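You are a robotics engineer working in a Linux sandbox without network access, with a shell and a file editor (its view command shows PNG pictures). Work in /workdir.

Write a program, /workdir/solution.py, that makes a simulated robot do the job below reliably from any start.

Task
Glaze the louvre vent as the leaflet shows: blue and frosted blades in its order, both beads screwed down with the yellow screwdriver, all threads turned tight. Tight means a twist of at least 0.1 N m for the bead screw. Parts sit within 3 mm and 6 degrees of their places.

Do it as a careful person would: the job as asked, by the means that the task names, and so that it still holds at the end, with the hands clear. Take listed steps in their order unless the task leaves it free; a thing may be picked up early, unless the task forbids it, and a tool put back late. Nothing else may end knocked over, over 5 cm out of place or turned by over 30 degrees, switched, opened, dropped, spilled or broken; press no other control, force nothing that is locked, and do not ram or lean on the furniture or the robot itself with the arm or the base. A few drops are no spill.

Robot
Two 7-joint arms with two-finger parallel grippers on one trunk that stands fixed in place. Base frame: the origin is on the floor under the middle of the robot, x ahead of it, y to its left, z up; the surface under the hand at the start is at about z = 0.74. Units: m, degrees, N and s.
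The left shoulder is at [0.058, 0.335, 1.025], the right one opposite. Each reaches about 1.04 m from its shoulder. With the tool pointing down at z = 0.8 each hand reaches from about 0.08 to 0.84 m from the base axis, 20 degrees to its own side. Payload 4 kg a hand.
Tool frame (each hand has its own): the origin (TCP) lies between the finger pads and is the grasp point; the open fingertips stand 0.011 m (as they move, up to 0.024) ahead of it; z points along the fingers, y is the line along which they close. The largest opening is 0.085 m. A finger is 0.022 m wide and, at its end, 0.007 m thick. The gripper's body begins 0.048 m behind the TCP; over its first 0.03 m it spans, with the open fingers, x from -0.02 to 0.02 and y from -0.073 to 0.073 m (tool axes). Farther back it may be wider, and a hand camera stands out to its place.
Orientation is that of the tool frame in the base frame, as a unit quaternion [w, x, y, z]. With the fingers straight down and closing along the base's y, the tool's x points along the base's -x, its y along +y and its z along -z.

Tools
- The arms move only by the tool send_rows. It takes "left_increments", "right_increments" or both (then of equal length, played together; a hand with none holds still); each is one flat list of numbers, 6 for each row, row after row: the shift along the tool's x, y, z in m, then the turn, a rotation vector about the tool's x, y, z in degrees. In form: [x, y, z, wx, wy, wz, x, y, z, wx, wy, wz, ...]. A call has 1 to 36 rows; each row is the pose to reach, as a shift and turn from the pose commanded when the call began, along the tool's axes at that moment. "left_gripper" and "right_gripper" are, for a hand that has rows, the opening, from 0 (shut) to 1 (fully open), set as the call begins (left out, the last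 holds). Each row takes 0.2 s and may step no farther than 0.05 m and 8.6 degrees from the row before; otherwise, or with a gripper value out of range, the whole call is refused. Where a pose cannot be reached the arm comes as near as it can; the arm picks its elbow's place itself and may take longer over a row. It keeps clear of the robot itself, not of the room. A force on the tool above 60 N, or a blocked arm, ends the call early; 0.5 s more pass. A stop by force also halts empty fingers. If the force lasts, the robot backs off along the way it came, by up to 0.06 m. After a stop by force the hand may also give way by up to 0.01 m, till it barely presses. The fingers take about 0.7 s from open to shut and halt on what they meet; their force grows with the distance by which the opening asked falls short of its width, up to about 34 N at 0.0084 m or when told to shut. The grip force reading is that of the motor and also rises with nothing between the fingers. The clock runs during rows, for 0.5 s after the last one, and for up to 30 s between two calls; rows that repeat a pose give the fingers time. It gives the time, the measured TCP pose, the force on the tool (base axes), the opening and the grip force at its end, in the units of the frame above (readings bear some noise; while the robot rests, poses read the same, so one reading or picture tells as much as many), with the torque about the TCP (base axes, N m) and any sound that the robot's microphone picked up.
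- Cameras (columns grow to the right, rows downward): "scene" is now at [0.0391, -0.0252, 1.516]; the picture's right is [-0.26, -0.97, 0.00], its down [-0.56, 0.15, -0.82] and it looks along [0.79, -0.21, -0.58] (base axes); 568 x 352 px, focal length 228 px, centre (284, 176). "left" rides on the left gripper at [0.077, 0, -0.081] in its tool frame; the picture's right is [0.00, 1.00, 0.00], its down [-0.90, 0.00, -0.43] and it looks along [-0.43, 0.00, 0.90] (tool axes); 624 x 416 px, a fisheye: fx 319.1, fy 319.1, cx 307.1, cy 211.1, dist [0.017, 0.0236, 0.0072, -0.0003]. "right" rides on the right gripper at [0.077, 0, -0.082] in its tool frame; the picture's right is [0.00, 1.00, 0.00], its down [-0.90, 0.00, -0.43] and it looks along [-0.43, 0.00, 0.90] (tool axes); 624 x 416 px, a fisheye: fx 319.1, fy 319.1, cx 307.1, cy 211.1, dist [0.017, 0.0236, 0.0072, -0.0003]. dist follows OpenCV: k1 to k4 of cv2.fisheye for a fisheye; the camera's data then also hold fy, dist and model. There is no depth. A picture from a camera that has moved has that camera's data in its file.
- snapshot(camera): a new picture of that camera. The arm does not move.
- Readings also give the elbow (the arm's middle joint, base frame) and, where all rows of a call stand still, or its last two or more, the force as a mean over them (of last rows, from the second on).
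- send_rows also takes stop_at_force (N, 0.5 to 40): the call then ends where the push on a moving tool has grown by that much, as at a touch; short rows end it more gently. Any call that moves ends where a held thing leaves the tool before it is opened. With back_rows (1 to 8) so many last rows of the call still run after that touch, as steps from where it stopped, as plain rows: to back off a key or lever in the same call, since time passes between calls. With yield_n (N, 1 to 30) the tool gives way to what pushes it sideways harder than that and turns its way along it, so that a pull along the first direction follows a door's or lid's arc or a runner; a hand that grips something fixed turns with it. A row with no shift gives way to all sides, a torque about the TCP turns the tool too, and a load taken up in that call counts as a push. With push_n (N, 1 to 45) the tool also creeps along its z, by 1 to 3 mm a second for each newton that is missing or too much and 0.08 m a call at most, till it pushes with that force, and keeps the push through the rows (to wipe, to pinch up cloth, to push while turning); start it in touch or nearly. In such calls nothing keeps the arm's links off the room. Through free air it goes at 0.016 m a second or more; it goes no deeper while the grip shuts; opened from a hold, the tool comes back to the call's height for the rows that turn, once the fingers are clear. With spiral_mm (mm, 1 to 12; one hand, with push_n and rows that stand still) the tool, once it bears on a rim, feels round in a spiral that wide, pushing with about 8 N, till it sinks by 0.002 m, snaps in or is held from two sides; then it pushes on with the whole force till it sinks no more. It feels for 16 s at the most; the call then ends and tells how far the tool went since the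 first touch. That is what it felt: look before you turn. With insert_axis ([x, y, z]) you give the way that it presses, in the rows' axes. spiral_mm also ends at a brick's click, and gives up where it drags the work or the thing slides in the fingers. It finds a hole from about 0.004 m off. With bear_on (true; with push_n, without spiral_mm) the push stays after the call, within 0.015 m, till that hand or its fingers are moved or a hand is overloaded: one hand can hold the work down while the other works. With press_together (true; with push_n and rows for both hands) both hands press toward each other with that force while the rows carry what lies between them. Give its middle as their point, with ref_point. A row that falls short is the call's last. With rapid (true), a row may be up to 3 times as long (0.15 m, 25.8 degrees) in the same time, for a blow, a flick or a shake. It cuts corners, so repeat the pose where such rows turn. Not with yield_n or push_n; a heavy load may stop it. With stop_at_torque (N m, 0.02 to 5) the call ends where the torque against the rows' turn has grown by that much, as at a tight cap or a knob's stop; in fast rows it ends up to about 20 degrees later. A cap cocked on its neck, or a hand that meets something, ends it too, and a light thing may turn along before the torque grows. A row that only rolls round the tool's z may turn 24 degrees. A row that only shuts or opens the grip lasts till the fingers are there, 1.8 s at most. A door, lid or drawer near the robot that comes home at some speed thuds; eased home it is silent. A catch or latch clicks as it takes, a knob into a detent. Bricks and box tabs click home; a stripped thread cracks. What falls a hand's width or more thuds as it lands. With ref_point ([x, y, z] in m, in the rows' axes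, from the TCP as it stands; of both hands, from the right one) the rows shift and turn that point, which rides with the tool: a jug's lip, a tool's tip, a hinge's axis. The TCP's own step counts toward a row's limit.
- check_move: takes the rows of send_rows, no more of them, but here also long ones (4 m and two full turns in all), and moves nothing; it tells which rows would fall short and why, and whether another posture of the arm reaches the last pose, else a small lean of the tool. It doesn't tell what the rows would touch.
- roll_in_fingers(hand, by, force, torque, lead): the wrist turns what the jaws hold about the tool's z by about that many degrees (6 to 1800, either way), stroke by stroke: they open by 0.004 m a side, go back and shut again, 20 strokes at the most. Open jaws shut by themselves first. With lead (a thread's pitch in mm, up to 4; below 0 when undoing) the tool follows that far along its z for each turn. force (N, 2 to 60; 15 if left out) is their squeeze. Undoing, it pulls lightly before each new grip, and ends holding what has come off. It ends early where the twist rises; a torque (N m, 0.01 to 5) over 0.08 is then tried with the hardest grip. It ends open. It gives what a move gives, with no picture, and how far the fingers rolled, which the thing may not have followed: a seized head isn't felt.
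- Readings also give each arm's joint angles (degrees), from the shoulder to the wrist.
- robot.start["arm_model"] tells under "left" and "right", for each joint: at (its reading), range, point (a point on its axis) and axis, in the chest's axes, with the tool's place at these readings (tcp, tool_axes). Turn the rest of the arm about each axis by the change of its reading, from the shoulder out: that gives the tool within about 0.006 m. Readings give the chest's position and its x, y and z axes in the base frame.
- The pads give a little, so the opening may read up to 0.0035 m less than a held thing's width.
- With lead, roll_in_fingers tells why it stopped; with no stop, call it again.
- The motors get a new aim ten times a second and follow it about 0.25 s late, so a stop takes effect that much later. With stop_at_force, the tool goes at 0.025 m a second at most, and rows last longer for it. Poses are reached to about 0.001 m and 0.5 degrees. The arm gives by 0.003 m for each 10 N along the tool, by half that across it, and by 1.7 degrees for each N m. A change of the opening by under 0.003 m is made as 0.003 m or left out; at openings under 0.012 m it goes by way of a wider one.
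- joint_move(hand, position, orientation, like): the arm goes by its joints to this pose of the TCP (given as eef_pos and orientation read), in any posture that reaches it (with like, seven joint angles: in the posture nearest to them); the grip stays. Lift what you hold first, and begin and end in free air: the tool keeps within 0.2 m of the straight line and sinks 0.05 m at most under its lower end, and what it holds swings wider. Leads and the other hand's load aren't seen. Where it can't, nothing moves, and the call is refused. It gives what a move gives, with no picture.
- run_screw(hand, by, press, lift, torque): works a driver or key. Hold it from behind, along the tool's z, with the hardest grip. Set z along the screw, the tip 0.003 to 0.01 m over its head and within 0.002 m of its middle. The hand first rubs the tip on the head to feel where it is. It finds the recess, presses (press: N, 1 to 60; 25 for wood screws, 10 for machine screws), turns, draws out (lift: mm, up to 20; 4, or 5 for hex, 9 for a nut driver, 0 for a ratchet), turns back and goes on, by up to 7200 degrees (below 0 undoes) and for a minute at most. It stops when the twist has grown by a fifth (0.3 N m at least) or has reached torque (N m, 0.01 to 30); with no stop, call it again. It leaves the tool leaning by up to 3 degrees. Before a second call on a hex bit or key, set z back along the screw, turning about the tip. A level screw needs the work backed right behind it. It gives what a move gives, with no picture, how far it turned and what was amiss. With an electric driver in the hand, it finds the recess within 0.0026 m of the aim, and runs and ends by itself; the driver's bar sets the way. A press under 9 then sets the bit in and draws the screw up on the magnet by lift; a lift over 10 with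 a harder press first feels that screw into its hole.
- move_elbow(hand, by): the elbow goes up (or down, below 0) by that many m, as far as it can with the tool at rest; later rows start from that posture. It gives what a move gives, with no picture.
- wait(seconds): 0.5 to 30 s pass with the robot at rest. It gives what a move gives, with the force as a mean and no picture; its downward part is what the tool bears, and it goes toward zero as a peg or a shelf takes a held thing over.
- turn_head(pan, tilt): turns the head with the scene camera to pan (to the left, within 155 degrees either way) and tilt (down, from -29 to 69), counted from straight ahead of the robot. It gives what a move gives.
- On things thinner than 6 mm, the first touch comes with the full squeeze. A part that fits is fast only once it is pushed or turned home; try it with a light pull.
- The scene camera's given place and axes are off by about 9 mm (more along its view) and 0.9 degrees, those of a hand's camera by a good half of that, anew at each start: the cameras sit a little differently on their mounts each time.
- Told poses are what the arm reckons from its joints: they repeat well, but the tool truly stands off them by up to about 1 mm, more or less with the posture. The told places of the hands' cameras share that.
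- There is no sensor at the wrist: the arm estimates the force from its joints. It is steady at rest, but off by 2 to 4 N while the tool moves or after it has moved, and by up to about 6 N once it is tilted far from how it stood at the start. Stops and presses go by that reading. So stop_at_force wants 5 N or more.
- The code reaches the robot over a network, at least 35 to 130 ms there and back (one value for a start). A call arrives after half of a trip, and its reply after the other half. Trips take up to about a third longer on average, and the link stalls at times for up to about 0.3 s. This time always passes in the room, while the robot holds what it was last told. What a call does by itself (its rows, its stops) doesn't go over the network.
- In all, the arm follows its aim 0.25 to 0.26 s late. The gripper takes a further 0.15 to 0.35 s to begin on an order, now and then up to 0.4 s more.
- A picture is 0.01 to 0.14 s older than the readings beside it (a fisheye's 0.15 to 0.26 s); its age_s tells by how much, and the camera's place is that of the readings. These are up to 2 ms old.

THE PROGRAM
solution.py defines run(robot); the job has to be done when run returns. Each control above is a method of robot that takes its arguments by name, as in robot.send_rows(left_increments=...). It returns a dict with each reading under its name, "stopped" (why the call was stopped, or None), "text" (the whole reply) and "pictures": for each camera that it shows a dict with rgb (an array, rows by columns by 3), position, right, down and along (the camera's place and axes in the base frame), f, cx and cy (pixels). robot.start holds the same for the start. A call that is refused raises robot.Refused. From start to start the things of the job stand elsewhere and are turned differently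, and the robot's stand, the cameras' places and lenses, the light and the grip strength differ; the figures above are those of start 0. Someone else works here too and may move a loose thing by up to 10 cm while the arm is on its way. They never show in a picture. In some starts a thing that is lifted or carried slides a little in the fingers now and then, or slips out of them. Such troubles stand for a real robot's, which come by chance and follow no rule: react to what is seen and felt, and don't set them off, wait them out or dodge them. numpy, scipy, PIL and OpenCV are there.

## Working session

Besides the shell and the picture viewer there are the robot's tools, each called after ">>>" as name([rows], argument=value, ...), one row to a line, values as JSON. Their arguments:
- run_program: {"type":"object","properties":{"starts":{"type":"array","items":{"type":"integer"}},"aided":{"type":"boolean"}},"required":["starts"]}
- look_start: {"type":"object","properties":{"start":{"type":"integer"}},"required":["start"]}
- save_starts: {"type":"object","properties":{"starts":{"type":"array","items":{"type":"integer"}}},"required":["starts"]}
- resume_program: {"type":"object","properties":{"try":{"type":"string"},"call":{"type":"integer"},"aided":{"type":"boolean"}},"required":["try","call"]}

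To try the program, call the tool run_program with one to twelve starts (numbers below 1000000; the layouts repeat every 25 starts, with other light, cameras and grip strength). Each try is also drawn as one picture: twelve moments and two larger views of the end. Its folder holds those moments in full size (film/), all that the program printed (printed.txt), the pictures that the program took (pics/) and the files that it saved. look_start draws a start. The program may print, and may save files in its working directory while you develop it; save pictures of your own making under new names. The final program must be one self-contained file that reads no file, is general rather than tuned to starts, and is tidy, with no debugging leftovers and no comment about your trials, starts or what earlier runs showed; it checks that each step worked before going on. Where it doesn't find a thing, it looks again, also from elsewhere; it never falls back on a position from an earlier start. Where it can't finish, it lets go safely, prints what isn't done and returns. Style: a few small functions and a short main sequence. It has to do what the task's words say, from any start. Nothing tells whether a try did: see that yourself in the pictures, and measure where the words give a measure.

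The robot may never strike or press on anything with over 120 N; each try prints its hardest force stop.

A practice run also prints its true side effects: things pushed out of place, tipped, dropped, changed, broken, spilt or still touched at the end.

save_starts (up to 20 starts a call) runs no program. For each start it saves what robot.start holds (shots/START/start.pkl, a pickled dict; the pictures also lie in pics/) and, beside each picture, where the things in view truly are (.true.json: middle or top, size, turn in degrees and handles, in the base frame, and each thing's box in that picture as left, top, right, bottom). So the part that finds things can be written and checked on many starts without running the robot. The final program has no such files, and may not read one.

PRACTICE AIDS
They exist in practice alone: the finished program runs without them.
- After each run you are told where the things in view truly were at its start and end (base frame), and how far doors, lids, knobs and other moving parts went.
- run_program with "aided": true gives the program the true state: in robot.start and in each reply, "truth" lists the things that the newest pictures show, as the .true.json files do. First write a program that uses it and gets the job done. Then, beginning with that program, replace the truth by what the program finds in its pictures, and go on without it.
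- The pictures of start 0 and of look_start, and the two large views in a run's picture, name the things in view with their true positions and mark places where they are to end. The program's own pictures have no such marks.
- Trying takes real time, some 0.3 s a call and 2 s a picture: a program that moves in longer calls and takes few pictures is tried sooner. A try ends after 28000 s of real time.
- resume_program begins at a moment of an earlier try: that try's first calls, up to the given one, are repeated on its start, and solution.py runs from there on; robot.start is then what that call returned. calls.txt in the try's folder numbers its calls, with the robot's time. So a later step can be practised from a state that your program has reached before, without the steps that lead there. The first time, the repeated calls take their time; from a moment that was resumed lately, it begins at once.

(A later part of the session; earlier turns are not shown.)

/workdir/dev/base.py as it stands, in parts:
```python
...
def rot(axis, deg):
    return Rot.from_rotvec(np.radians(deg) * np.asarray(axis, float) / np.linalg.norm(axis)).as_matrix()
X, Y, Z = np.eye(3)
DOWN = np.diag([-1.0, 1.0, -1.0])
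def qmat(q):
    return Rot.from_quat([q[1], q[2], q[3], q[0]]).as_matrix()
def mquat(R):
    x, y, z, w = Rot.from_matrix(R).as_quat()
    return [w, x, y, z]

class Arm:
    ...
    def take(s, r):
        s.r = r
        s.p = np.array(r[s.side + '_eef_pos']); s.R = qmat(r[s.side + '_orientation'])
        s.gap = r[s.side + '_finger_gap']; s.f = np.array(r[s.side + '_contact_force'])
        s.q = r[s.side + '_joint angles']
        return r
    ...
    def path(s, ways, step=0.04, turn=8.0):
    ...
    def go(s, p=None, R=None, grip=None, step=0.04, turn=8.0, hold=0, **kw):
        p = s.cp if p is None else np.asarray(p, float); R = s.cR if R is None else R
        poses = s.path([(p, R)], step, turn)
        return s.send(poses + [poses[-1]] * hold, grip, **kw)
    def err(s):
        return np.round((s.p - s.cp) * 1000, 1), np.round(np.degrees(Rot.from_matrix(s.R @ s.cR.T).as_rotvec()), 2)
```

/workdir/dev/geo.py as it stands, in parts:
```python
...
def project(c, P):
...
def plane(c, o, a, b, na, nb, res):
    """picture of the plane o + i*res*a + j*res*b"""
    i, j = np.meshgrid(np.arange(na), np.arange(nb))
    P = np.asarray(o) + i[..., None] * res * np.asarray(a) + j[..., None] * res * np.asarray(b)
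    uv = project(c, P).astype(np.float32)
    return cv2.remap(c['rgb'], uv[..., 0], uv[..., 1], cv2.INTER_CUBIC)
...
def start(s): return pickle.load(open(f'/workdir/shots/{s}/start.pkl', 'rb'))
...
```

View /tmp/m.png

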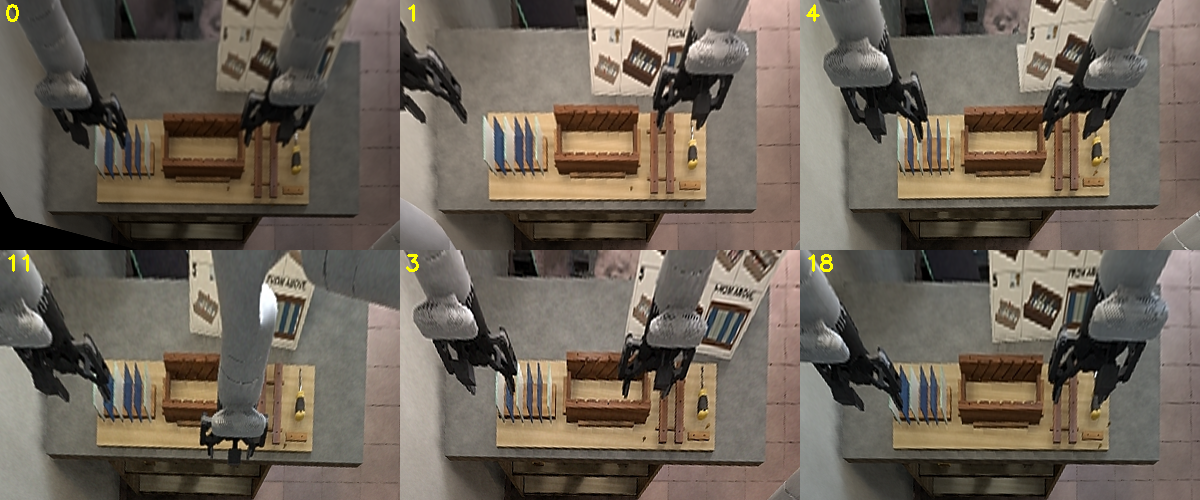

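```bash
cd /workdir; cat > dev/kin.py <<'E'
class Kin:
    """Forward and inverse kinematics of one arm from robot.start['arm_model']."""
    def __init__(s, start, side):
        m = start['arm_model'][side]
        C, c = np.array(start['chest axes']).T, np.array(start['chest position'])
        s.at = np.radians(m['at']); s.lim = np.radians(m['range'])
        s.pt = np.array(m['point']) @ C.T + c
        s.ax = np.array(m['axis']) @ C.T; s.ax /= np.linalg.norm(s.ax, axis=1)[:, None]
        s.tcp = C @ m['tcp'] + c
        s.R = Rot.from_matrix(C @ np.array(m['tool_axes']).T).as_matrix()
    def fk(s, q):
        R, t, pts, axs = np.eye(3), np.zeros(3), [], []
        steps = Rot.from_rotvec(s.ax * (q - s.at)[:, None]).as_matrix()
        for p, a, S in zip(s.pt, s.ax, steps):
            pts.append(R @ p + t); axs.append(R @ a)
            t = t + R @ (p - S @ p); R = R @ S
        return R @ s.tcp + t, R @ s.R, np.array(pts), np.array(axs)
    def ik(s, p, R, q0, elbow=None, n=60):
        q = np.radians(q0).astype(float)
        for it in range(n):
            tp, tR, pts, axs = s.fk(q)
            e = np.r_[p - tp, 0.3 * Rot.from_matrix(R @ tR.T).as_rotvec()]
            J = np.vstack([np.cross(axs, tp - pts).T, 0.3 * axs.T])
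            dq = J.T @ np.linalg.solve(J @ J.T + 1e-4 * np.eye(6), e)
            if elbow is not None:
                nul = np.linalg.svd(J)[2][-1]
                de = np.cross(axs[:3], pts[3] - pts[:3]).T @ nul[:3]
                dq += nul * np.clip(de @ (np.asarray(elbow) - pts[3]) / (de @ de + 0.02), -0.2, 0.2)
            dq *= min(1, 0.3 / (np.abs(dq).max() + 1e-9))
            q = np.clip(q + dq, s.lim[:, 0] + 0.01, s.lim[:, 1] - 0.01)
            if np.abs(dq).max() < 1e-4: break
        return np.degrees(q), np.linalg.norm(e), pts
E
python3 - <<'E'
import sys; sys.path.insert(0,'dev')
from geo import *
exec(open('dev/base.py').read()); exec(open('dev/kin.py').read())
d=start(0)
np.set_printoptions(precision=4,suppress=True,linewidth=150)
for side in ['left','right']:
    K=Kin(d,side)
    p,R,pts,axs=K.fk(np.zeros(7)); print(side,p,R,pts,axs,sep='\n')
K=Kin(d,'right')
print(K.fk(np.radians([22.7, 77.9, -46.0, 1.8, 45.8, 100.4, 156.2]))[0], [ 0.723 , -0.0484,  0.8719])
print(K.fk(np.radians([-78.9, 28.6, -96.3, 102.3, 28.8, 81.9, 157.6]))[0], [0.3729, -0.3993, 1.0479])
for s in [1,18]:
    K=Kin(start(s),'left'); print(K.fk(np.zeros(7))[:2])
E
```

```text
left
[0.06   0.3287 2.0693]
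[[-1.     -0.0005  0.0002]
 [ 0.0005 -1.     -0.0001]
 [ 0.0002 -0.0001  1.    ]]
[[0.0599 0.33   0.8962]
 [0.0599 0.3353 1.0246]
 [0.0599 0.3417 1.235 ]
 [0.0599 0.3353 1.4454]
 [0.06   0.329  1.6539]
 [0.06   0.3287 1.7598]
 [0.06   0.3287 1.9272]]
[[ 0.      0.     -1.    ]
 [ 0.0003  1.      0.    ]
 [ 0.      0.      1.    ]
 [ 0.0003  1.      0.    ]
 [ 0.0001 -0.      1.    ]
 [ 0.0004  1.      0.0001]
 [ 0.0002 -0.0001  1.    ]]
right
[ 0.06   -0.3287  2.0692]
[[-1.     -0.0005  0.0001]
 [ 0.0005 -1.     -0.    ]
 [ 0.0001 -0.      1.    ]]
[[ 0.0597 -0.33    0.8962]
 [ 0.0597 -0.3354  1.0246]
 [ 0.0597 -0.3418  1.235 ]
 [ 0.0598 -0.3354  1.4454]
 [ 0.0597 -0.329   1.6538]
 [ 0.0598 -0.3288  1.7597]
 [ 0.0599 -0.3287  1.9271]]
[[ 0.      0.      1.    ]
 [ 0.0004  1.      0.    ]
 [-0.0001  0.     -1.    ]
 [ 0.0004  1.      0.    ]
 [-0.0001  0.     -1.    ]
 [ 0.0004  1.      0.    ]
 [-0.0001  0.     -1.    ]]
[ 0.7228 -0.0483  0.8713] [0.723, -0.0484, 0.8719]
[ 0.3727 -0.3997  1.0479] [0.3729, -0.3993, 1.0479]
(array([0.0601, 0.3284, 2.0694]), array([[-1.    , -0.0004, -0.    ],
       [ 0.0004, -1.    , -0.0001],
       [-0.    , -0.0001,  1.    ]]))
(array([0.06  , 0.3287, 2.0694]), array([[-1.    ,  0.0001,  0.    ],
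       [-0.0001, -1.    ,  0.0001],
       [ 0.    ,  0.0001,  1.    ]]))
```

```bash
cd /workdir; cat > dev/e2.py <<'E'
import time
CAM = np.array([0.077, 0, -0.081])
def run(robot):
    L, R = Arm(robot, 'left'), Arm(robot, 'right')
    L.K, R.K = Kin(robot.start, 'left'), Kin(robot.start, 'right')
    pics = {}
    def snap(a, n):
        r = robot.snapshot(camera=a.side); c = r['pictures'][a.side]; c['tcp'] = a.p; c['R'] = a.R; pics[n] = c
        return r
    def jm(a, p, Rm, elbow, seed=None):
        q, e, pts = a.K.ik(np.asarray(p, float), Rm, a.q if seed is None else seed, elbow)
        if e > 1e-3:
            print('unreachable', p, e); return False
        t = a.r['time']
        try:
            r = a.take(robot.joint_move(hand=a.side, position=[float(v) for v in p], orientation=mquat(Rm), like=[float(v) for v in q]))
        except robot.Refused as ex:
            print('refused', ex); return False
        a.cp, a.cR = np.asarray(p, float), Rm
        print(a.side, 'jm', np.round(p, 3), np.round(q), a.q, a.err(), round(r['time'] - t, 1), r['stopped'], r[a.side + '_elbow'])
        return True
    def view(a, n, target, dist, Rm, elbow, off=12):
        d = Rm @ (rot(Y, -off) @ Z)
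        p = np.asarray(target) - d * dist - Rm @ CAM
        if jm(a, p, Rm, elbow):
            a.go(hold=1); print('   held', a.err()); snap(a, n)
    eR, eL = [0.2, -0.45, 1.5], [0.2, 0.25, 1.5]
    jm(L, [0.40, 0.33, 1.05], DOWN, eL)
    print(L.r['text'])
    c = np.array([0.72, -0.05, 0.815])
    view(R, 'a0', c, 0.24, DOWN, eR)
    view(R, 'a1', c, 0.24, rot(Y, -30) @ DOWN, eR)
    view(R, 'a2', c, 0.24, rot(X, 35) @ DOWN, eR)
    view(R, 'a3', c, 0.24, rot(Z, 45) @ rot(Y, -20) @ DOWN, eR)
    view(R, 'a4', c, 0.24, rot(Z, 90) @ rot(Y, -25) @ DOWN, eR)
    view(R, 'a5', c, 0.28, rot(Y, -30) @ rot(Z, 180) @ DOWN, eR)
    view(R, 'a6', c + [-0.08, 0, 0], 0.16, rot(Y, -40) @ rot(Z, 180) @ DOWN, eR)
    view(R, 'a7', c + [0.08, 0, -0.03], 0.17, rot(Y, -35) @ DOWN, eR)
    view(R, 'a8', c + [0.08, -0.08, -0.03], 0.17, rot(Y, -35) @ DOWN, eR)
    view(R, 'a9', c + [0.08, 0.08, -0.03], 0.17, rot(Y, -40) @ DOWN, eR)
    view(R, 'b0', [0.70, -0.33, 0.77], 0.27, DOWN, eR)
    view(R, 'b1', [0.70, -0.33, 0.77], 0.25, rot(Z, 70) @ rot(Y, -35) @ DOWN, eR)
    view(R, 'b2', [0.70, -0.41, 0.77], 0.16, DOWN, eR)
    view(R, 'b3', [0.579, -0.15, 0.765], 0.15, rot(Y, -35) @ DOWN, eR)
    view(R, 'b4', [0.524, -0.329, 0.75], 0.14, rot(Y, -40) @ DOWN, eR)
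    jm(R, [0.55, -0.2, 1.0], DOWN, eR)
    R.go(grip=0.0, hold=5)
    view(R, 'leaf', [1.05, -0.22, 0.85], 0.27, rot(Y, -60) @ DOWN, eR, off=5)
    jm(R, [0.5, -0.1, 1.0], DOWN, eR)
    view(L, 'g0', [0.47, -0.1, 1.07], 0.3, rot(Z, -90) @ rot(Y, -80) @ DOWN, eL, off=5)
    R.go(R=rot(Z, 90) @ DOWN, grip=0.025, hold=2); snap(L, 'g1')
    R.go(grip=0.085, hold=5); snap(L, 'g2')
    jm(R, [0.45, -0.35, 1.0], DOWN, eR)
    view(L, 'r0', [0.695, 0.25, 0.80], 0.25, DOWN, eL)
    view(L, 'r1', [0.695, 0.25, 0.80], 0.22, rot(Y, -40) @ DOWN, eL)
    pickle.dump(pics, open('pics.pkl', 'wb'))
E
cat dev/base.py dev/kin.py dev/e2.py > solution.py
```

```text
(no output)
```

>>> run_program(starts=[0])

```text
start 0: the program ran to its end; ended at 36 s after 26 calls; force stops 0; side effects: none; picture: runs/005_start0/film.png
truly, at the start (base frame, m): blue blade middle [0.695, 0.196, 0.79], turned -90.0 degrees; frosted blade middle [0.695, 0.16, 0.79], turned -90.0 degrees; frosted blade middle [0.695, 0.268, 0.79], turned -90.0 degrees; blue blade middle [0.695, 0.232, 0.79], turned -90.0 degrees; frosted blade middle [0.695, 0.34, 0.79], turned -90.0 degrees; blue blade middle [0.695, 0.304, 0.79], turned -90.0 degrees; glazing bead middle [0.695, -0.265, 0.768], turned 0.0 degrees; glazing bead middle [0.695, -0.325, 0.768], turned 0.0 degrees; bead screw middle [0.579, -0.15, 0.764], turned -162.0 degrees; bead screw middle [0.524, -0.329, 0.749], turned -6.0 degrees; louvre frame middle [0.72, -0.05, 0.79], turned -90.0 degrees; louvre job board middle [0.695, -0.05, 0.755], turned -90.0 degrees; cross screwdriver middle [0.74, -0.41, 0.77], turned 0.0 degrees
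truly, at the end (base frame, m): blue blade middle [0.695, 0.196, 0.79], turned -90.0 degrees; frosted blade middle [0.695, 0.16, 0.79], turned -90.0 degrees; frosted blade middle [0.695, 0.268, 0.79], turned -90.0 degrees; blue blade middle [0.695, 0.232, 0.79], turned -90.0 degrees; frosted blade middle [0.695, 0.34, 0.79], turned -90.0 degrees; blue blade middle [0.695, 0.304, 0.79], turned -90.0 degrees; glazing bead middle [0.695, -0.265, 0.768], turned 0.0 degrees; glazing bead middle [0.695, -0.325, 0.768], turned 0.0 degrees; bead screw middle [0.524, -0.329, 0.749], turned -6.0 degrees; cross screwdriver middle [0.74, -0.41, 0.77], turned 0.0 degrees; louvre job board middle [0.695, -0.05, 0.755], turned -90.0 degrees; louvre frame middle [0.72, -0.05, 0.79], turned -90.0 degrees
3819049  0.94094907] 0.01861692602847561
unreachable [ 0.7008228  -0.0691772   0.96875199] 0.10869768404149047
unreachable [ 0.72       -0.09041783  0.9658032 ] 0.3504470842640212
unreachable [ 0.60729129 -0.05        0.97264777] 0.5360717636610708
unreachable [ 0.55796492 -0.05        0.84472737] 0.29817076957239314
right jm [ 0.785 -0.05   0.879] [ 17.  55. -23.  64.  54.  41. 120.] [17.3, 55.3, -22.0, 64.0, 54.0, 40.9, 119.2] (array([-0.2,  0.1, -0.4]), array([-0.11, -0.28, -0.03])) 1.7 None [0.3911, -0.2328, 1.266]
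   held (array([-0.3,  0.1, -0.2]), array([-0.07, -0.28, -0.14]))
right jm [ 0.785 -0.13   0.879] [  8.  52. -23.  73.  55.  35. 122.] [8.9, 51.2, -22.2, 73.1, 54.9, 34.0, 121.4] (array([-0.6,  0.3,  1.1]), array([ 0.  , -0.28,  0.  ])) 1.3 None [0.3829, -0.2853, 1.291]
   held (array([-0.3, -0.1, -0.1]), array([-0.07, -0.28, -0.14]))
right jm [0.777 0.03  0.877] [ 25.  59. -22.  60.  64.  44. 107.] [25.8, 58.6, -21.4, 59.9, 62.9, 43.3, 107.4] (array([-0.5,  0.2, -0.1]), array([-0.11,  0.01, -0.04])) 1.6 None [0.385, -0.18, 1.246]
   held (array([-0.5, -0.3,  0.2]), array([-0.04, -0.13,  0.11]))
unreachable [ 0.72086384 -0.33        0.95309985] 0.0057034939515885575
unreachable [ 0.67492855 -0.39888325  0.91831366] 0.29390629496847587
unreachable [ 0.74373413 -0.41        0.84550362] 0.043586781647365305
right jm [ 0.579 -0.15   0.845] [  5.  39. -32. 116. 100.  34.  63.] [6.3, 38.2, -30.3, 116.6, 100.4, 32.9, 62.4] (array([0.1, 0. , 0.2]), array([ 0.29, -0.17, -0.15])) 3.4 None [0.317, -0.3082, 1.3571]
   held (array([-0. ,  0. ,  0.2]), array([ 0.29, -0.17, -0.15]))
right jm [ 0.525 -0.329  0.824] [-17.  37. -23. 140. 160.  37.  23.] [-17.3, 36.8, -23.7, 139.6, 159.5, 36.8, 24.3] (array([-0. ,  0.1, -0.1]), array([-0.22,  0.12, -0.08])) 3.9 None [0.297, -0.4099, 1.3629]
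   held (array([ 0.2,  0.1, -0. ]), array([-0.22,  0.12, -0.08]))
unreachable [0.55, -0.2, 1.0] 0.1429087037401889
unreachable [ 0.91394496 -0.22        0.99029089] 0.04425021353713992
unreachable [0.5, -0.1, 1.0] 0.15379126809053875
unreachable [0.47       0.10571807 1.15791142] 0.14687220203310655
unreachable [0.45, -0.35, 1.0] 0.13257200135581299
unreachable [0.72002208 0.25       0.9635369 ] 0.012827870581121103
left jm [0.633 0.25  0.923] [ 24.  26.  16. 115.  74.   1.  94.] [24.1, 26.1, 16.3, 115.3, 75.2, 0.6, 93.2] (array([0. , 0.1, 0.4]), array([ 0.15,  0.01, -0.07])) 34.9 None [0.233, 0.259, 1.4022]
   held (array([ 0.1,  0.3, -0.1]), array([ 0.15,  0.01, -0.07]))
```

```bash
cd /workdir; cat runs/005_start0/printed.txt | cut -c1-260
```

```text
unreachable [0.4, 0.33, 1.05] 0.09189257721545394
time: 0.0
left_eef_pos: [0.5009, 0.2097, 1.0336]
left_orientation: [-0.001, 0.001, 1.0, 0.001]
left_contact_force: [0.0, 0.0, 0.0]
left_torque: [0.0, 0.0, 0.0]
left_finger_gap: 0.0853
left_finger_force: 0.1
left_joint angles: [-23.9, 38.7, -73.1, 80.9, 36.8, 86.9, 132.8]
left_elbow: [0.2919, 0.4439, 1.3568]
right_eef_pos: [0.5045, -0.2006, 1.0382]
right_orientation: [0.0, 0.001, 1.0, -0.001]
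right_contact_force: [0.0, 0.0, 0.0]
right_torque: [0.0, 0.0, 0.0]
right_finger_gap: 0.0853
right_finger_force: 0.0
right_joint angles: [-18.3, 33.3, -60.5, 79.2, 28.9, 83.8, 138.9]
right_elbow: [0.2721, -0.41, 1.3789]
chest position: [-0.0002, -0.0, 1.0246]
chest axes: [[1.0, -0.0004, 0.0], [0.0004, 1.0, 0.0], [0.0, 0.0, 1.0]]
head pan, tilt: [-14.8, 35.2]
unreachable [ 0.74710119 -0.05        0.96875542] 0.2704402214403003
right jm [ 0.667 -0.05   0.962] [ 14.  40. -32.  78.  51.  50. 117.] [13.7, 40.4, -32.6, 78.4, 51.3, 50.5, 116.2] (array([ 0.3, -0.6, -0.2]), array([-0.03, -0.02,  0.11])) 2.5 None [0.3239, -0.2721, 1.348]
   held (array([ 0.2, -0.6,  0.2]), array([-0.03, -0.02,  0.11]))
unreachable [ 0.74710119 -0.13819049  0.94094907] 0.01861692602847561
unreachable [ 0.7008228  -0.0691772   0.96875199] 0.10869768404149047
unreachable [ 0.72       -0.09041783  0.9658032 ] 0.3504470842640212
unreachable [ 0.60729129 -0.05        0.97264777] 0.5360717636610708
unreachable [ 0.55796492 -0.05        0.84472737] 0.29817076957239314
right jm [ 0.785 -0.05   0.879] [ 17.  55. -23.  64.  54.  41. 120.] [17.3, 55.3, -22.0, 64.0, 54.0, 40.9, 119.2] (array([-0.2,  0.1, -0.4]), array([-0.11, -0.28, -0.03])) 1.7 None [0.3911, -0.2328, 1.266]
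   held (array([-0.3,  0.1, -0.2]), array([-0.07, -0.28, -0.14]))
right jm [ 0.785 -0.13   0.879] [  8.  52. -23.  73.  55.  35. 122.] [8.9, 51.2, -22.2, 73.1, 54.9, 34.0, 121.4] (array([-0.6,  0.3,  1.1]), array([ 0.  , -0.28,  0.  ])) 1.3 None [0.3829, -0.2853, 1.291]
   held (array([-0.3, -0.1, -0.1]), array([-0.07, -0.28, -0.14]))
right jm [0.777 0.03  0.877] [ 25.  59. -22.  60.  64.  44. 107.] [25.8, 58.6, -21.4, 59.9, 62.9, 43.3, 107.4] (array([-0.5,  0.2, -0.1]), array([-0.11,  0.01, -0.04])) 1.6 None [0.385, -0.18, 1.246]
   held (array([-0.5, -0.3,  0.2]), array([-0.04, -0.13,  0.11]))
unreachable [ 0.72086384 -0.33        0.95309985] 0.0057034939515885575
unreachable [ 0.67492855 -0.39888325  0.91831366] 0.29390629496847587
unreachable [ 0.74373413 -0.41        0.84550362] 0.043586781647365305
right jm [ 0.579 -0.15   0.845] [  5.  39. -32. 116. 100.  34.  63.] [6.3, 38.2, -30.3, 116.6, 100.4, 32.9, 62.4] (array([0.1, 0. , 0.2]), array([ 0.29, -0.17, -0.15])) 3.4 None [0.317, -0.3082, 1.3571]
   held (array([-0. ,  0. ,  0.2]), array([ 0.29, -0.17, -0.15]))
right jm [ 0.525 -0.329  0.824] [-17.  37. -23. 140. 160.  37.  23.] [-17.3, 36.8, -23.7, 139.6, 159.5, 36.8, 24.3] (array([-0. ,  0.1, -0.1]), array([-0.22,  0.12, -0.08])) 3.9 None [0.297, -0.4099, 1.3629]
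   held (array([ 0.2,  0.1, -0. ]), array([-0.22,  0.12, -0.08]))
unreachable [0.55, -0.2, 1.0] 0.1429087037401889
unreachable [ 0.91394496 -0.22        0.99029089] 0.04425021353713992
unreachable [0.5, -0.1, 1.0] 0.15379126809053875
unreachable [0.47       0.10571807 1.15791142] 0.14687220203310655
unreachable [0.45, -0.35, 1.0] 0.13257200135581299
unreachable [0.72002208 0.25       0.9635369 ] 0.012827870581121103
left jm [0.633 0.25  0.923] [ 24.  26.  16. 115.  74.   1.  94.] [24.1, 26.1, 16.3, 115.3, 75.2, 0.6, 93.2] (array([0. , 0.1, 0.4]), array([ 0.15,  0.01, -0.07])) 34.9 None [0.233, 0.259, 1.4022]
   held (array([ 0.1,  0.3, -0.1]), array([ 0.15,  0.01, -0.07]))
```

```bash
cd /workdir; cat > dev/kin.py <<'E'
class Kin:
    """Closed-form postures of one arm, sampled over the elbow's swivel (0 up, 90 out)."""
    def __init__(s, start, side):
        m = start['arm_model'][side]
        pt = np.array(m['point']) + start['chest position']
        s.sign = 1 if side == 'left' else -1
        s.S = np.array([pt[0, 0], pt[0, 1] + s.sign * 0.005, pt[1, 2]])
        s.L = [np.linalg.norm(pt[3] - pt[1]), np.linalg.norm(pt[5] - pt[3]),
               np.linalg.norm(np.array(m['tcp']) + start['chest position'] - pt[5])]
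        s.lim = np.array(m['range'])
    def span(s, p, R):
        return np.linalg.norm(p - s.L[2] * R[:, 2] - s.S)
    def postures(s, p, R, swivel):
        a, b, c = s.L
        W = p - c * R[:, 2] - s.S
        d = np.linalg.norm(W)
        if not abs(a - b) < d < a + b:
            return np.zeros((0, 7)), np.zeros((0, 3)), np.zeros(0)
        w = W / d
        up = Z - w * w[2]; up /= np.linalg.norm(up)
        out = s.sign * np.cross(up, w)
        h = (a * a - b * b + d * d) / (2 * d)
        t = np.radians(swivel)[:, None]
        E = h * w + np.sqrt(a * a - h * h) * (np.cos(t) * up + np.sin(t) * out)
        u, f = E / a, (W - E) / b
        y = np.cross(u, f); y /= np.linalg.norm(y, axis=1)[:, None]
        q4 = np.degrees(np.arccos(np.clip((u * f).sum(1), -1, 1)))
        A = Rot.from_matrix(np.stack([np.cross(y, u), y, u], -1)).as_euler('ZYZ', degrees=True)
        F = np.stack([np.cross(y, f), y, f], 1)
        B = Rot.from_matrix(F @ R @ np.diag([-1, -1, 1])).as_euler('ZYZ', degrees=True)
        flip = lambda e: e * [1, -1, 1] + [180, 0, 180]
        Q = np.vstack([np.c_[i, q4, j] for i in (A, flip(A)) for j in (B, flip(B))])
        k = s.sign
        Q = (Q * [-k, 1, k, 1, k, 1, k] + 180) % 360 - 180
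        ok = ((Q > s.lim[:, 0]) & (Q < s.lim[:, 1])).all(1)
        return Q[ok], np.tile(E + s.S, (4, 1))[ok], np.tile(swivel, 4)[ok]
E
cat > dev/e2h.py <<'E'
def best(K, p, R, q0, sw):
    Q, E, S = K.postures(np.asarray(p, float), R, np.arange(-30, 100, 3.0))
    if not len(Q): return None
    m = np.minimum(Q - K.lim[:, 0], K.lim[:, 1] - Q); m[:, 3] = 99
    c = ((S - sw) / 30) ** 2 + (np.clip(25 - m, 0, 99) ** 2).sum(1) / 100 + np.clip(30 - np.abs(Q[:, 5]), 0, 99) ** 2 / 100 + (Q[:, 1] < 0) * 20 + np.abs(Q - q0).sum(1) / 400
    if K.sign > 0: c += np.clip(E[:, 1] - 0.40, 0, 9) * 200
    return Q[np.argmin(c)]
E
python3 - <<'E'
s=open('/workdir/dev/e2.py').read()
s=s.replace("""q, e, pts = a.K.ik(np.asarray(p, float), Rm, a.q if seed is None else seed, elbow)
        if e > 1e-3:
            print('unreachable', p, e); return False""","""q = best(a.K, p, Rm, a.q, elbow)
        if q is None:
            print('unreachable', p, a.K.span(p, Rm)); return False""").replace("eR, eL = [0.2, -0.45, 1.5], [0.2, 0.25, 1.5]","eR, eL = 30, 10").replace("    print(L.r['text'])\n","")
s=s.replace("view(R, 'a0', c, 0.24, DOWN, eR)","view(R, 'a0', c, 0.24, rot(Y, -12) @ DOWN, eR)").replace("rot(X, 35) @ DOWN","rot(X, 35) @ rot(Y, -10) @ DOWN").replace("0.27, DOWN, eR","0.27, rot(Y, -10) @ DOWN, eR").replace("0.16, DOWN, eR","0.16, rot(Y, -10) @ DOWN, eR").replace("0.25, DOWN, eL","0.25, rot(Y, -10) @ DOWN, eL")
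s=s.replace("            a.go(hold=1); print('   held', a.err()); snap(a, n)","            snap(a, n)")
open('/workdir/dev/e2.py','w').write(s)
E
cat dev/base.py dev/kin.py dev/e2h.py dev/e2.py > solution.py
python3 - <<'E'
import sys; sys.path.insert(0,'dev')
from geo import *
exec(open('solution.py').read())
d=start(0)
for side in ['left','right']:
    K=Kin(d,side); print(K.S,K.L)
    p=np.array(d[side+'_eef_pos']); R=qmat(d[side+'_orientation'])
    Q,E,S=K.postures(p,R,np.arange(-90,90,1.0)); i=np.abs(Q-d[side+'_joint angles']).sum(1).argmin(); print(Q[i].round(1),d[side+'_joint angles'],E[i],d[side+'_elbow'],S[i])
E
```

```text
[0.0598 0.335  1.0246] [np.float64(0.42087329447233884), np.float64(0.3144732421049523), np.float64(0.3095006462028796)]
[-24.5  36.6 -73.1  82.1  34.9  86.6 132.9] [-23.9, 38.7, -73.1, 80.9, 36.8, 86.9, 132.8] [0.28818055 0.43931653 1.36237909] [0.2919, 0.4439, 1.3568] 44.0
[ 0.0598 -0.335   1.0246] [np.float64(0.42079969106452547), np.float64(0.314390282928719), np.float64(0.30950058158265215)]
[-18.7  31.7 -60.8  80.3  27.6  83.7 138.6] [-18.3, 33.3, -60.5, 79.2, 28.9, 83.8, 138.9] [ 0.26954279 -0.40596573  1.38243265] [0.2721, -0.41, 1.3789] 34.0
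```

>>> run_program(starts=[0])

```text
start 0: the program ran to its end; ended at 137 s after 47 calls; force stops 0; side effects: none; picture: runs/006_start0/film.png
truly, at the start (base frame, m): blue blade middle [0.695, 0.196, 0.79], turned -90.0 degrees; frosted blade middle [0.695, 0.16, 0.79], turned -90.0 degrees; frosted blade middle [0.695, 0.268, 0.79], turned -90.0 degrees; blue blade middle [0.695, 0.232, 0.79], turned -90.0 degrees; frosted blade middle [0.695, 0.34, 0.79], turned -90.0 degrees; blue blade middle [0.695, 0.304, 0.79], turned -90.0 degrees; glazing bead middle [0.695, -0.265, 0.768], turned 0.0 degrees; glazing bead middle [0.695, -0.325, 0.768], turned 0.0 degrees; bead screw middle [0.579, -0.15, 0.764], turned -162.0 degrees; bead screw middle [0.524, -0.329, 0.749], turned -6.0 degrees; louvre frame middle [0.72, -0.05, 0.79], turned -90.0 degrees; louvre job board middle [0.695, -0.05, 0.755], turned -90.0 degrees; cross screwdriver middle [0.74, -0.41, 0.77], turned 0.0 degrees
truly, at the end (base frame, m): blue blade middle [0.809, 0.224, 0.79], turned -89.0 degrees; frosted blade middle [0.809, 0.188, 0.79], turned -89.0 degrees; frosted blade middle [0.808, 0.296, 0.79], turned -89.0 degrees; blue blade middle [0.808, 0.26, 0.79], turned -89.0 degrees; frosted blade middle [0.807, 0.368, 0.79], turned -89.0 degrees; blue blade middle [0.807, 0.332, 0.79], turned -89.0 degrees; glazing bead middle [0.815, -0.237, 0.768], turned 1.0 degrees; glazing bead middle [0.815, -0.297, 0.768], turned 1.0 degrees; bead screw middle [0.697, -0.123, 0.764], turned -162.0 degrees; bead screw middle [0.524, -0.329, 0.749], turned -6.0 degrees; louvre job board middle [0.813, -0.022, 0.755], turned -89.0 degrees; louvre frame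 middle [0.837, -0.021, 0.79], turned -89.0 degrees
3   0.954] [ -18.   45.  -41.   65. -148.  -69.  -20.] [-18.7, 46.4, -41.3, 64.7, -147.1, -69.1, -19.8] (array([0. , 0.1, 0.5]), array([-0.23, -0.1 , -0.02])) 3.7 None [0.344, -0.4329, 1.318]
right jm [ 0.675 -0.399  0.918] [-40.  53. -37.  66.  -6.  64. -92.] [-38.6, 53.5, -34.4, 65.2, -9.0, 64.9, -89.6] (array([-0.5, -0.2, -0.3]), array([ 0.28,  0.01, -0.22])) 9.9 None [0.3179, -0.5451, 1.2779]
right jm [ 0.73  -0.41   0.852] [ -22.   56.  -36.   61. -147.  -61.  -12.] [-22.9, 57.7, -37.9, 60.4, -144.4, -61.6, -12.3] (array([ 0.2, -0.4,  0. ]), array([-0.24, -0.21,  0.09])) 10.0 None [0.3829, -0.4741, 1.2529]
right jm [ 0.579 -0.15   0.845] [  -3.   43.  -46.  117.  -80.  -44. -114.] [-2.2, 42.8, -43.6, 116.6, -78.1, -42.1, -115.0] (array([-0.4, -0.5, -0. ]), array([ 0.18, -0.17,  0.18])) 6.0 None [0.3418, -0.3479, 1.3372]
right jm [ 0.525 -0.329  0.824] [ -32.   43.  -46.  140.  -38.  -45. -135.] [-32.4, 44.4, -45.7, 139.3, -36.9, -44.9, -134.1] (array([-0.2,  0. ,  0.7]), array([-0.18,  0.12, -0.19])) 3.0 None [0.302, -0.492, 1.3291]
right jm [ 0.55 -0.2   1.  ] [ -13.   37.  -52.   76. -151.  -81.  -38.] [-12.5, 37.9, -51.6, 75.2, -150.5, -80.3, -37.8] (array([-0.1, -0.1,  0.1]), array([-0.23, -0.11, -0.11])) 7.9 None [0.307, -0.393, 1.36]
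right jm [ 0.914 -0.22   0.99 ] [ -7.  55. -40.  69. -76. -31. -83.] [-6.6, 55.7, -37.8, 68.2, -76.5, -29.2, -84.6] (array([ 0.5, -0.3, -0.5]), array([-0.1 , -0.1 , -0.06])) 4.6 None [0.402, -0.376, 1.265]
right jm [ 0.5 -0.1  1. ] [  -2.   36.  -54.   78. -151.  -80.  -51.] [-1.3, 36.9, -52.6, 77.5, -151.0, -79.4, -50.6] (array([0.2, 0. , 0. ]), array([0.11, 0.  , 0.11])) 4.6 None [0.308, -0.344, 1.3641]
left jm [0.47  0.106 1.158] [-20.  25. -13. 105. -73.  87. -52.] [-20.0, 24.9, -12.1, 104.3, -72.6, 87.6, -51.2] (array([-0.7, -0.2,  0.2]), array([ 0.04, -0.06,  0.05])) 98.0 None [0.2241, 0.396, 1.407]
right jm [ 0.45 -0.35  1.  ] [ -53.   29.  -76.   99. -151.  -75.  -29.] [-50.4, 30.0, -71.7, 97.8, -150.4, -74.1, -27.3] (array([ 0.2, -0.3,  0. ]), array([ 0.  , -0.11,  0.11])) 3.7 None [0.1832, -0.494, 1.392]
left jm [0.691 0.25  0.965] [  -8.   45.  -36.   62. -151.  -71.  -25.] [-8.1, 45.9, -36.3, 61.0, -150.2, -71.2, -24.6] (array([-0.4,  0.1, -0.2]), array([0.11, 0.13, 0.01])) 18.9 None [0.355, 0.3789, 1.32]
left jm [0.633 0.25  0.923] [-16.  31. -41. 115. -85. -28. -97.] [-14.8, 31.5, -37.6, 114.1, -84.3, -26.3, -97.9] (array([0.3, 0. , 0.2]), array([ 0.11, -0.24,  0.04])) 4.5 None [0.2679, 0.3919, 1.386]
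```

```bash
cd /workdir; cut -c1-250 runs/006_start0/printed.txt | head -13; cat runs/006_start0/calls.txt | tr '\n' ';'; python3 - <<'E'
import pickle,cv2,numpy as np
P=pickle.load(open('runs/006_start0/pics.pkl','rb'))
ims=[]
for k,v in P.items():
    im=cv2.resize(v['rgb'][:,:,::-1],(312,208),interpolation=cv2.INTER_AREA); cv2.putText(im,k,(5,20),0,0.7,(0,255,255),2); ims.append(im)
while len(ims)%5: ims.append(ims[0]*0)
cv2.imwrite('/tmp/m.png',np.vstack([np.hstack(ims[i:i+5]) for i in range(0,len(ims),5)]))
E
```

```text
left jm [0.4  0.33 1.05] [  66.   21.   87.  100.  -21.   79. -155.] [69.8, 18.8, 91.7, 102.2, -19.1, 79.0, -154.1] (array([ 0. , -0.1, -0.5]), array([ 0.  ,  0.11, -0.11])) 15.2 None [0.1202, 0.201, 1.421]
right jm [ 0.715 -0.05   0.971] [ 17.  56. -34.  35.  35.  83. 144.] [16.6, 57.0, -33.7, 35.2, 34.7, 82.8, 144.4] (array([ 0.1,  0.1, -0. ]), array([-0.13,  0.07,  0.1 ])) 17.9 None [0.398, -0.2361, 1.2569]
right jm [ 0.667 -0.05   0.962] [ 11.  41. -40.  79.  56.  54. 113.] [10.9, 41.8, -38.4, 78.5, 55.9, 53.0, 113.4] (array([-0.3, -0.5,  0.4]), array([ 0.06, -0.02, -0.22])) 2.7 None [0.3341, -0.2838, 1.341]
right jm [ 0.72  -0.14   0.943] [-23.  62. -66.  63.  27.  58. 154.] [-22.4, 63.0, -65.6, 61.7, 27.4, 58.1, 154.9] (array([ 0.2, -0.5, -0.2]), array([-0.17, -0.1 , -0.02])) 3.1 None [0.4, -0.481, 1.2209]
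right jm [ 0.701 -0.069  0.969] [  -0.   50.  -46.   59. -149.  -63.    8.] [-0.9, 51.3, -48.5, 58.4, -146.0, -63.7, 6.6] (array([0.2, 0.7, 0. ]), array([-0.16, -0.01, -0.12])) 11.2 None [0.3849, -0.3427, 1.291]
right jm [ 0.72  -0.09   0.966] [  -3.   64.  -59.   33. -152.  -86.   64.] [-3.0, 65.5, -61.6, 32.5, -148.7, -85.6, 64.3] (array([ 0.3, -0.6,  0.1]), array([-0.09, -0.29,  0.18])) 3.7 None [0.44, -0.3591, 1.2039]
right jm [ 0.607 -0.05   0.973] [   5.   39.  -53.   89. -116.  -59.  102.] [5.0, 39.6, -52.3, 88.2, -115.5, -58.3, 102.1] (array([-0.3, -0.1,  0.2]), array([ 0.03, -0.02, -0.11])) 3.3 None [0.324, -0.315, 1.3522]
right jm [ 0.558 -0.05   0.845] [ 13.  47. -47. 113. -78. -57.  56.] [11.8, 49.0, -47.6, 112.4, -76.8, -57.4, 55.4] (array([-0.3, -0.3, -0.2]), array([0.07, 0.01, 0.15])) 3.2 None [0.3687, -0.273, 1.304]
right jm [ 0.785 -0.05   0.879] [  11.   58.  -39.   64. -111.  -49.  -66.] [10.7, 59.0, -38.8, 63.7, -109.9, -48.7, -66.8] (array([-0.3,  0.6,  0. ]), array([ 0.03, -0.17, -0.11])) 6.9 None [0.4141, -0.2701, 1.2452]
right jm [ 0.785 -0.13   0.879] [   2.   54.  -37.   73. -111.  -42.  -65.] [2.3, 54.8, -36.9, 72.6, -110.9, -41.5, -64.9] (array([ 0.1, -0.3,  0. ]), array([ 0.  , -0.17,  0.  ])) 1.4 None [0.4019, -0.3228, 1.271]
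right jm [0.777 0.03  0.877] [  21.   61.  -35.   60. -106.  -50.  -76.] [20.9, 61.1, -34.0, 59.9, -105.6, -48.9, -76.0] (array([-0.1, -0.4, -0.4]), array([0.11, 0.12, 0.04])) 1.7 None [0.4051, -0.2049, 1.232]
right jm [ 0.689 -0.33   0.954] [ -18.   45.  -41.   65. -148.  -69.  -20.] [-18.7, 46.4, -41.3, 64.7, -147.1, -69.1, -19.8] (array([0. , 0.1, 0.5]), array([-0.23, -0.1 , -0.02])) 3.7 None [0.344, -0.4329, 1.318]
right jm [ 0.675 -0.399  0.918] [-40.  53. -37.  66.  -6.  64. -92.] [-38.6, 53.5, -34.4, 65.2, -9.0, 64.9, -89.6] (array([-0.5, -0.2, -0.3]), array([ 0.28,  0.01, -0.22])) 9.9 None [0.3179, -0.5451, 1.2779]
1 15.2 s joint_move;2 17.9 s joint_move;3 17.9 s snapshot;4 20.6 s joint_move;5 20.7 s snapshot;6 23.7 s joint_move;7 23.8 s snapshot;8 34.9 s joint_move;9 34.9 s snapshot;10 38.6 s joint_move;11 38.6 s snapshot;12 41.9 s joint_move;13 42.0 s snapshot;14 45.1 s joint_move;15 45.2 s snapshot;16 52.0 s joint_move;17 52.1 s snapshot;18 53.4 s joint_move;19 53.5 s snapshot;20 55.1 s joint_move;21 55.2 s snapshot;22 58.8 s joint_move;23 58.9 s snapshot;24 68.7 s joint_move;25 68.8 s snapshot;26 78.7 s joint_move;27 78.8 s snapshot;28 84.7 s joint_move;29 84.8 s snapshot;30 87.7 s joint_move;31 87.8 s snapshot;32 95.6 s joint_move;33 98.1 s send_rows;34 102.7 s joint_move;35 102.7 s snapshot;36 107.3 s joint_move;37 113.2 s joint_move;38 113.3 s snapshot;39 116.7 s send_rows;40 116.7 s snapshot;41 119.7 s send_rows;42 119.8 s snapshot;43 123.4 s joint_move;44 132.1 s joint_move;45 132.2 s snapshot;46 136.6 s joint_move;47 136.7 s snapshot;
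```

View /tmp/m.png

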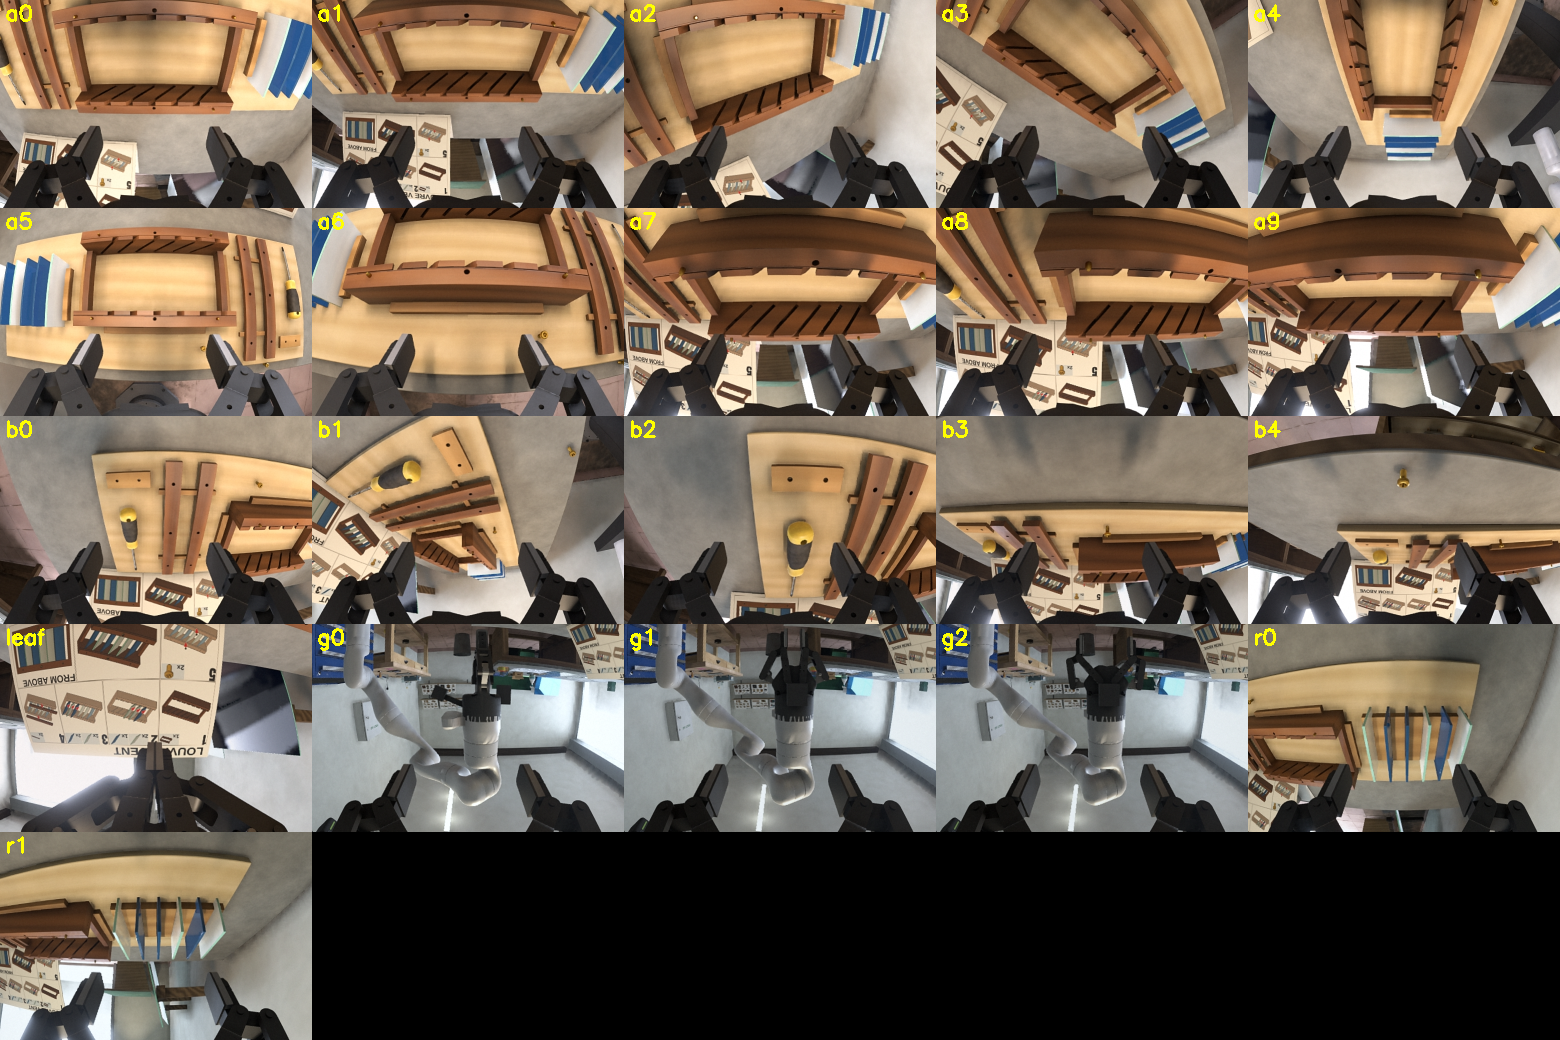

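```bash
cd /workdir; cat > dev/cal0.py <<'E'
import sys; sys.path.insert(0,'/workdir/dev')
from geo import *
from scipy.spatial.transform import Rotation as Rot
from scipy.optimize import least_squares
np.set_printoptions(precision=4,suppress=True,linewidth=150)
P=pickle.load(open('/workdir/runs/006_start0/pics.pkl','rb'))
P4=pickle.load(open('/workdir/runs/004_start0/pics.pkl','rb'))
V={k:P[k] for k in ['a0','a1','a2','a3','a4','a5','a6']}; V.update({k:P4[k] for k in P4 if k!='rack'})
def corr(c,x):
    A=np.array([c['right'],c['down'],c['along']]).T
    A=Rot.from_matrix(A).as_matrix()
    B=A@Rot.from_rotvec(x[3:6]).as_matrix()
    return dict(c,position=c['position']+A@x[:3],right=B[:,0],down=B[:,1],along=B[:,2])
def hole(c,p,rad=0.012):
    res=0.00025;n=int(2*rad/res)
    uv=project(c,p)
    if not(8<uv[0]<616 and 8<uv[1]<408): return None
    im=plane(c,np.array(p)-[rad,rad,0],[1,0,0],[0,1,0],n,n,res).astype(np.float32)[...,0]
    g=np.log(im+10)
    d=cv2.GaussianBlur(g,(0,0),16)-cv2.GaussianBlur(g,(0,0),5)
    j,i=np.unravel_index(d.argmax(),d.shape)
    if d.max()<0.45 or min(i,j,n-i,n-j)<14: return None
    w=im[j-14:j+15,i-14:i+15]; lo,hi=w.min(),np.median(w[[0,-1]])
    m=w<(lo+hi)/2
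    ys,xs=np.nonzero(m)
    if m[0].any() or m[-1].any() or m[:,0].any() or m[:,-1].any(): return None
    q=np.array(p)-[rad,rad,0]+np.array([i-14+xs.mean(),j-14+ys.mean(),0])*res
    return project(c,q),2*np.sqrt(m.sum()/np.pi)*res
pts={'near':[0.638,-0.05,0.818],'far':[0.802,-0.05,0.818]}
for b,y in (('A',-0.265),('B',-0.325)):
    for i,dx in enumerate((-0.11,0,0.11)): pts[b+str(i)]=[0.695+dx,y,0.773]
names=list(pts); X=np.array([pts[n] for n in names]); x=np.zeros(6)
for it in range(3):
    obs=[]
    for k,c in V.items():
        for i,n in enumerate(names):
            h=hole(corr(c,x),X[i],0.014 if it==0 else 0.007)
            if h: obs.append((k,i,h[0],h[1]))
    def f(v):
        Q=v[6:].reshape(-1,3)
        return np.concatenate([project(corr(V[k],v[:6]),Q[i])-uv for k,i,uv,_ in obs])
    r=least_squares(f,np.r_[x,X.ravel()],loss='soft_l1',f_scale=0.5,x_scale=0.001)
    x=r.x[:6];X=r.x[6:].reshape(-1,3)
if __name__=='__main__':
    print(x[:3]*1000,np.degrees(x[3:]))
    for i,n in enumerate(names): print(n,X[i],[round(o[3]*1000,1) for o in obs if o[1]==i])
    e=f(r.x).reshape(-1,2)
    for k in V: print(k,[ (names[o[1]],ee.round(1).tolist()) for o,ee in zip(obs,e) if o[0]==k])
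E
python3 dev/cal0.py
```

```text
[ 0.1901  5.4568 -7.7762] [-0.4657 -0.2961 -0.261 ]
near [ 0.6375 -0.05    0.8195] [np.float64(5.7), np.float64(5.7), np.float64(5.6), np.float64(5.3), np.float64(5.2), np.float64(5.4), np.float64(5.8), np.float64(5.7), np.float64(5.7), np.float64(5.6), np.float64(5.7)]
far [ 0.8024 -0.0501  0.8199] [np.float64(5.2), np.float64(5.0), np.float64(4.8), np.float64(5.1), np.float64(5.2), np.float64(5.2), np.float64(5.0), np.float64(5.6), np.float64(5.2), np.float64(5.0), np.float64(5.5)]
A0 [ 0.5842 -0.2649  0.7752] [np.float64(5.0), np.float64(5.4), np.float64(5.3), np.float64(5.5), np.float64(5.6), np.float64(5.7)]
A1 [ 0.6943 -0.265   0.7753] [np.float64(5.8), np.float64(5.9), np.float64(5.6), np.float64(5.9), np.float64(5.8), np.float64(5.8), np.float64(5.8), np.float64(6.1), np.float64(5.7), np.float64(6.1)]
A2 [ 0.8052 -0.2662  0.7745] [np.float64(4.9), np.float64(4.7), np.float64(5.6), np.float64(5.6), np.float64(5.0), np.float64(5.1), np.float64(4.8), np.float64(5.5), np.float64(4.8), np.float64(5.2)]
B0 [ 0.5843 -0.3249  0.7756] [np.float64(5.1), np.float64(5.4), np.float64(5.6), np.float64(5.9)]
B1 [ 0.6943 -0.3248  0.7753] [np.float64(5.8), np.float64(5.6), np.float64(5.6), np.float64(5.7), np.float64(5.8), np.float64(5.7), np.float64(5.7), np.float64(5.9), np.float64(6.2)]
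B2 [ 0.8043 -0.3251  0.7758] [np.float64(4.8), np.float64(4.6), np.float64(5.6), np.float64(5.0), np.float64(5.1), np.float64(5.1), np.float64(5.4), np.float64(4.8), np.float64(5.1), np.float64(5.1), np.float64(5.2)]
a0 [('near', [0.4, -0.9]), ('far', [0.4, -1.2]), ('A1', [0.5, -1.1]), ('A2', [0.5, -0.9]), ('B1', [0.5, -1.1]), ('B2', [0.4, -0.9])]
a1 [('near', [-0.5, 0.3]), ('far', [-0.3, 0.3]), ('A1', [-0.1, 0.6]), ('A2', [-0.1, 0.5]), ('B1', [-0.1, 0.4]), ('B2', [-0.2, 0.6])]
a2 [('near', [-0.7, 0.7]), ('far', [-0.4, 0.6]), ('A2', [-0.1, 0.4]), ('B2', [0.2, 0.0])]
a3 [('near', [0.9, -0.6]), ('far', [0.8, -0.9]), ('A2', [0.5, -0.8])]
a4 [('near', [-0.2, 0.6]), ('far', [-0.0, 0.3])]
a5 [('near', [-0.3, 0.1]), ('far', [-0.2, 0.0]), ('A0', [-0.5, 0.3]), ('A1', [-0.3, 0.3]), ('A2', [0.1, -0.0]), ('B0', [-0.2, 0.3]), ('B1', [-0.3, 0.3]), ('B2', [0.0, 0.2])]
a6 [('near', [0.2, -0.1]), ('A0', [-0.1, -0.4]), ('A1', [0.2, -0.5]), ('A2', [0.7, -0.3]), ('B1', [0.1, -0.4]), ('B2', [0.6, -0.6])]
leaf1 [('near', [-0.2, -0.7]), ('far', [0.0, -0.5]), ('A1', [0.1, -0.6]), ('A2', [-0.2, -0.2]), ('B1', [-0.0, -0.6]), ('B2', [0.1, -0.2])]
leaf2 [('far', [-0.0, 0.4]), ('A2', [0.6, 0.1]), ('B2', [0.5, -0.4])]
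frame1 [('near', [0.2, 0.7]), ('far', [0.0, 0.8]), ('A0', [0.0, 0.2]), ('A1', [0.0, 0.5]), ('A2', [-0.1, 0.8]), ('B0', [-0.3, 0.3]), ('B1', [0.1, 0.4]), ('B2', [-0.2, 0.6])]
frame2 [('near', [-0.1, 0.0]), ('far', [-0.4, 0.8]), ('A0', [-0.4, 0.2]), ('A1', [-0.5, 0.8]), ('B1', [-0.5, 0.6])]
frame3 [('near', [0.3, 0.1]), ('far', [0.1, -0.5]), ('A1', [0.1, -0.6]), ('A2', [0.2, -0.2]), ('B2', [-0.1, -0.2])]
beads [('A0', [0.2, -0.2]), ('A1', [0.1, -0.3]), ('B0', [0.2, 0.0]), ('B1', [0.2, -0.3]), ('B2', [0.0, -0.1])]
screw []
driver [('A0', [-0.1, -0.2]), ('A1', [-0.4, 0.2]), ('B0', [-0.2, -0.0]), ('B1', [-0.3, 0.0]), ('B2', [-0.4, 0.2])]
block []
```

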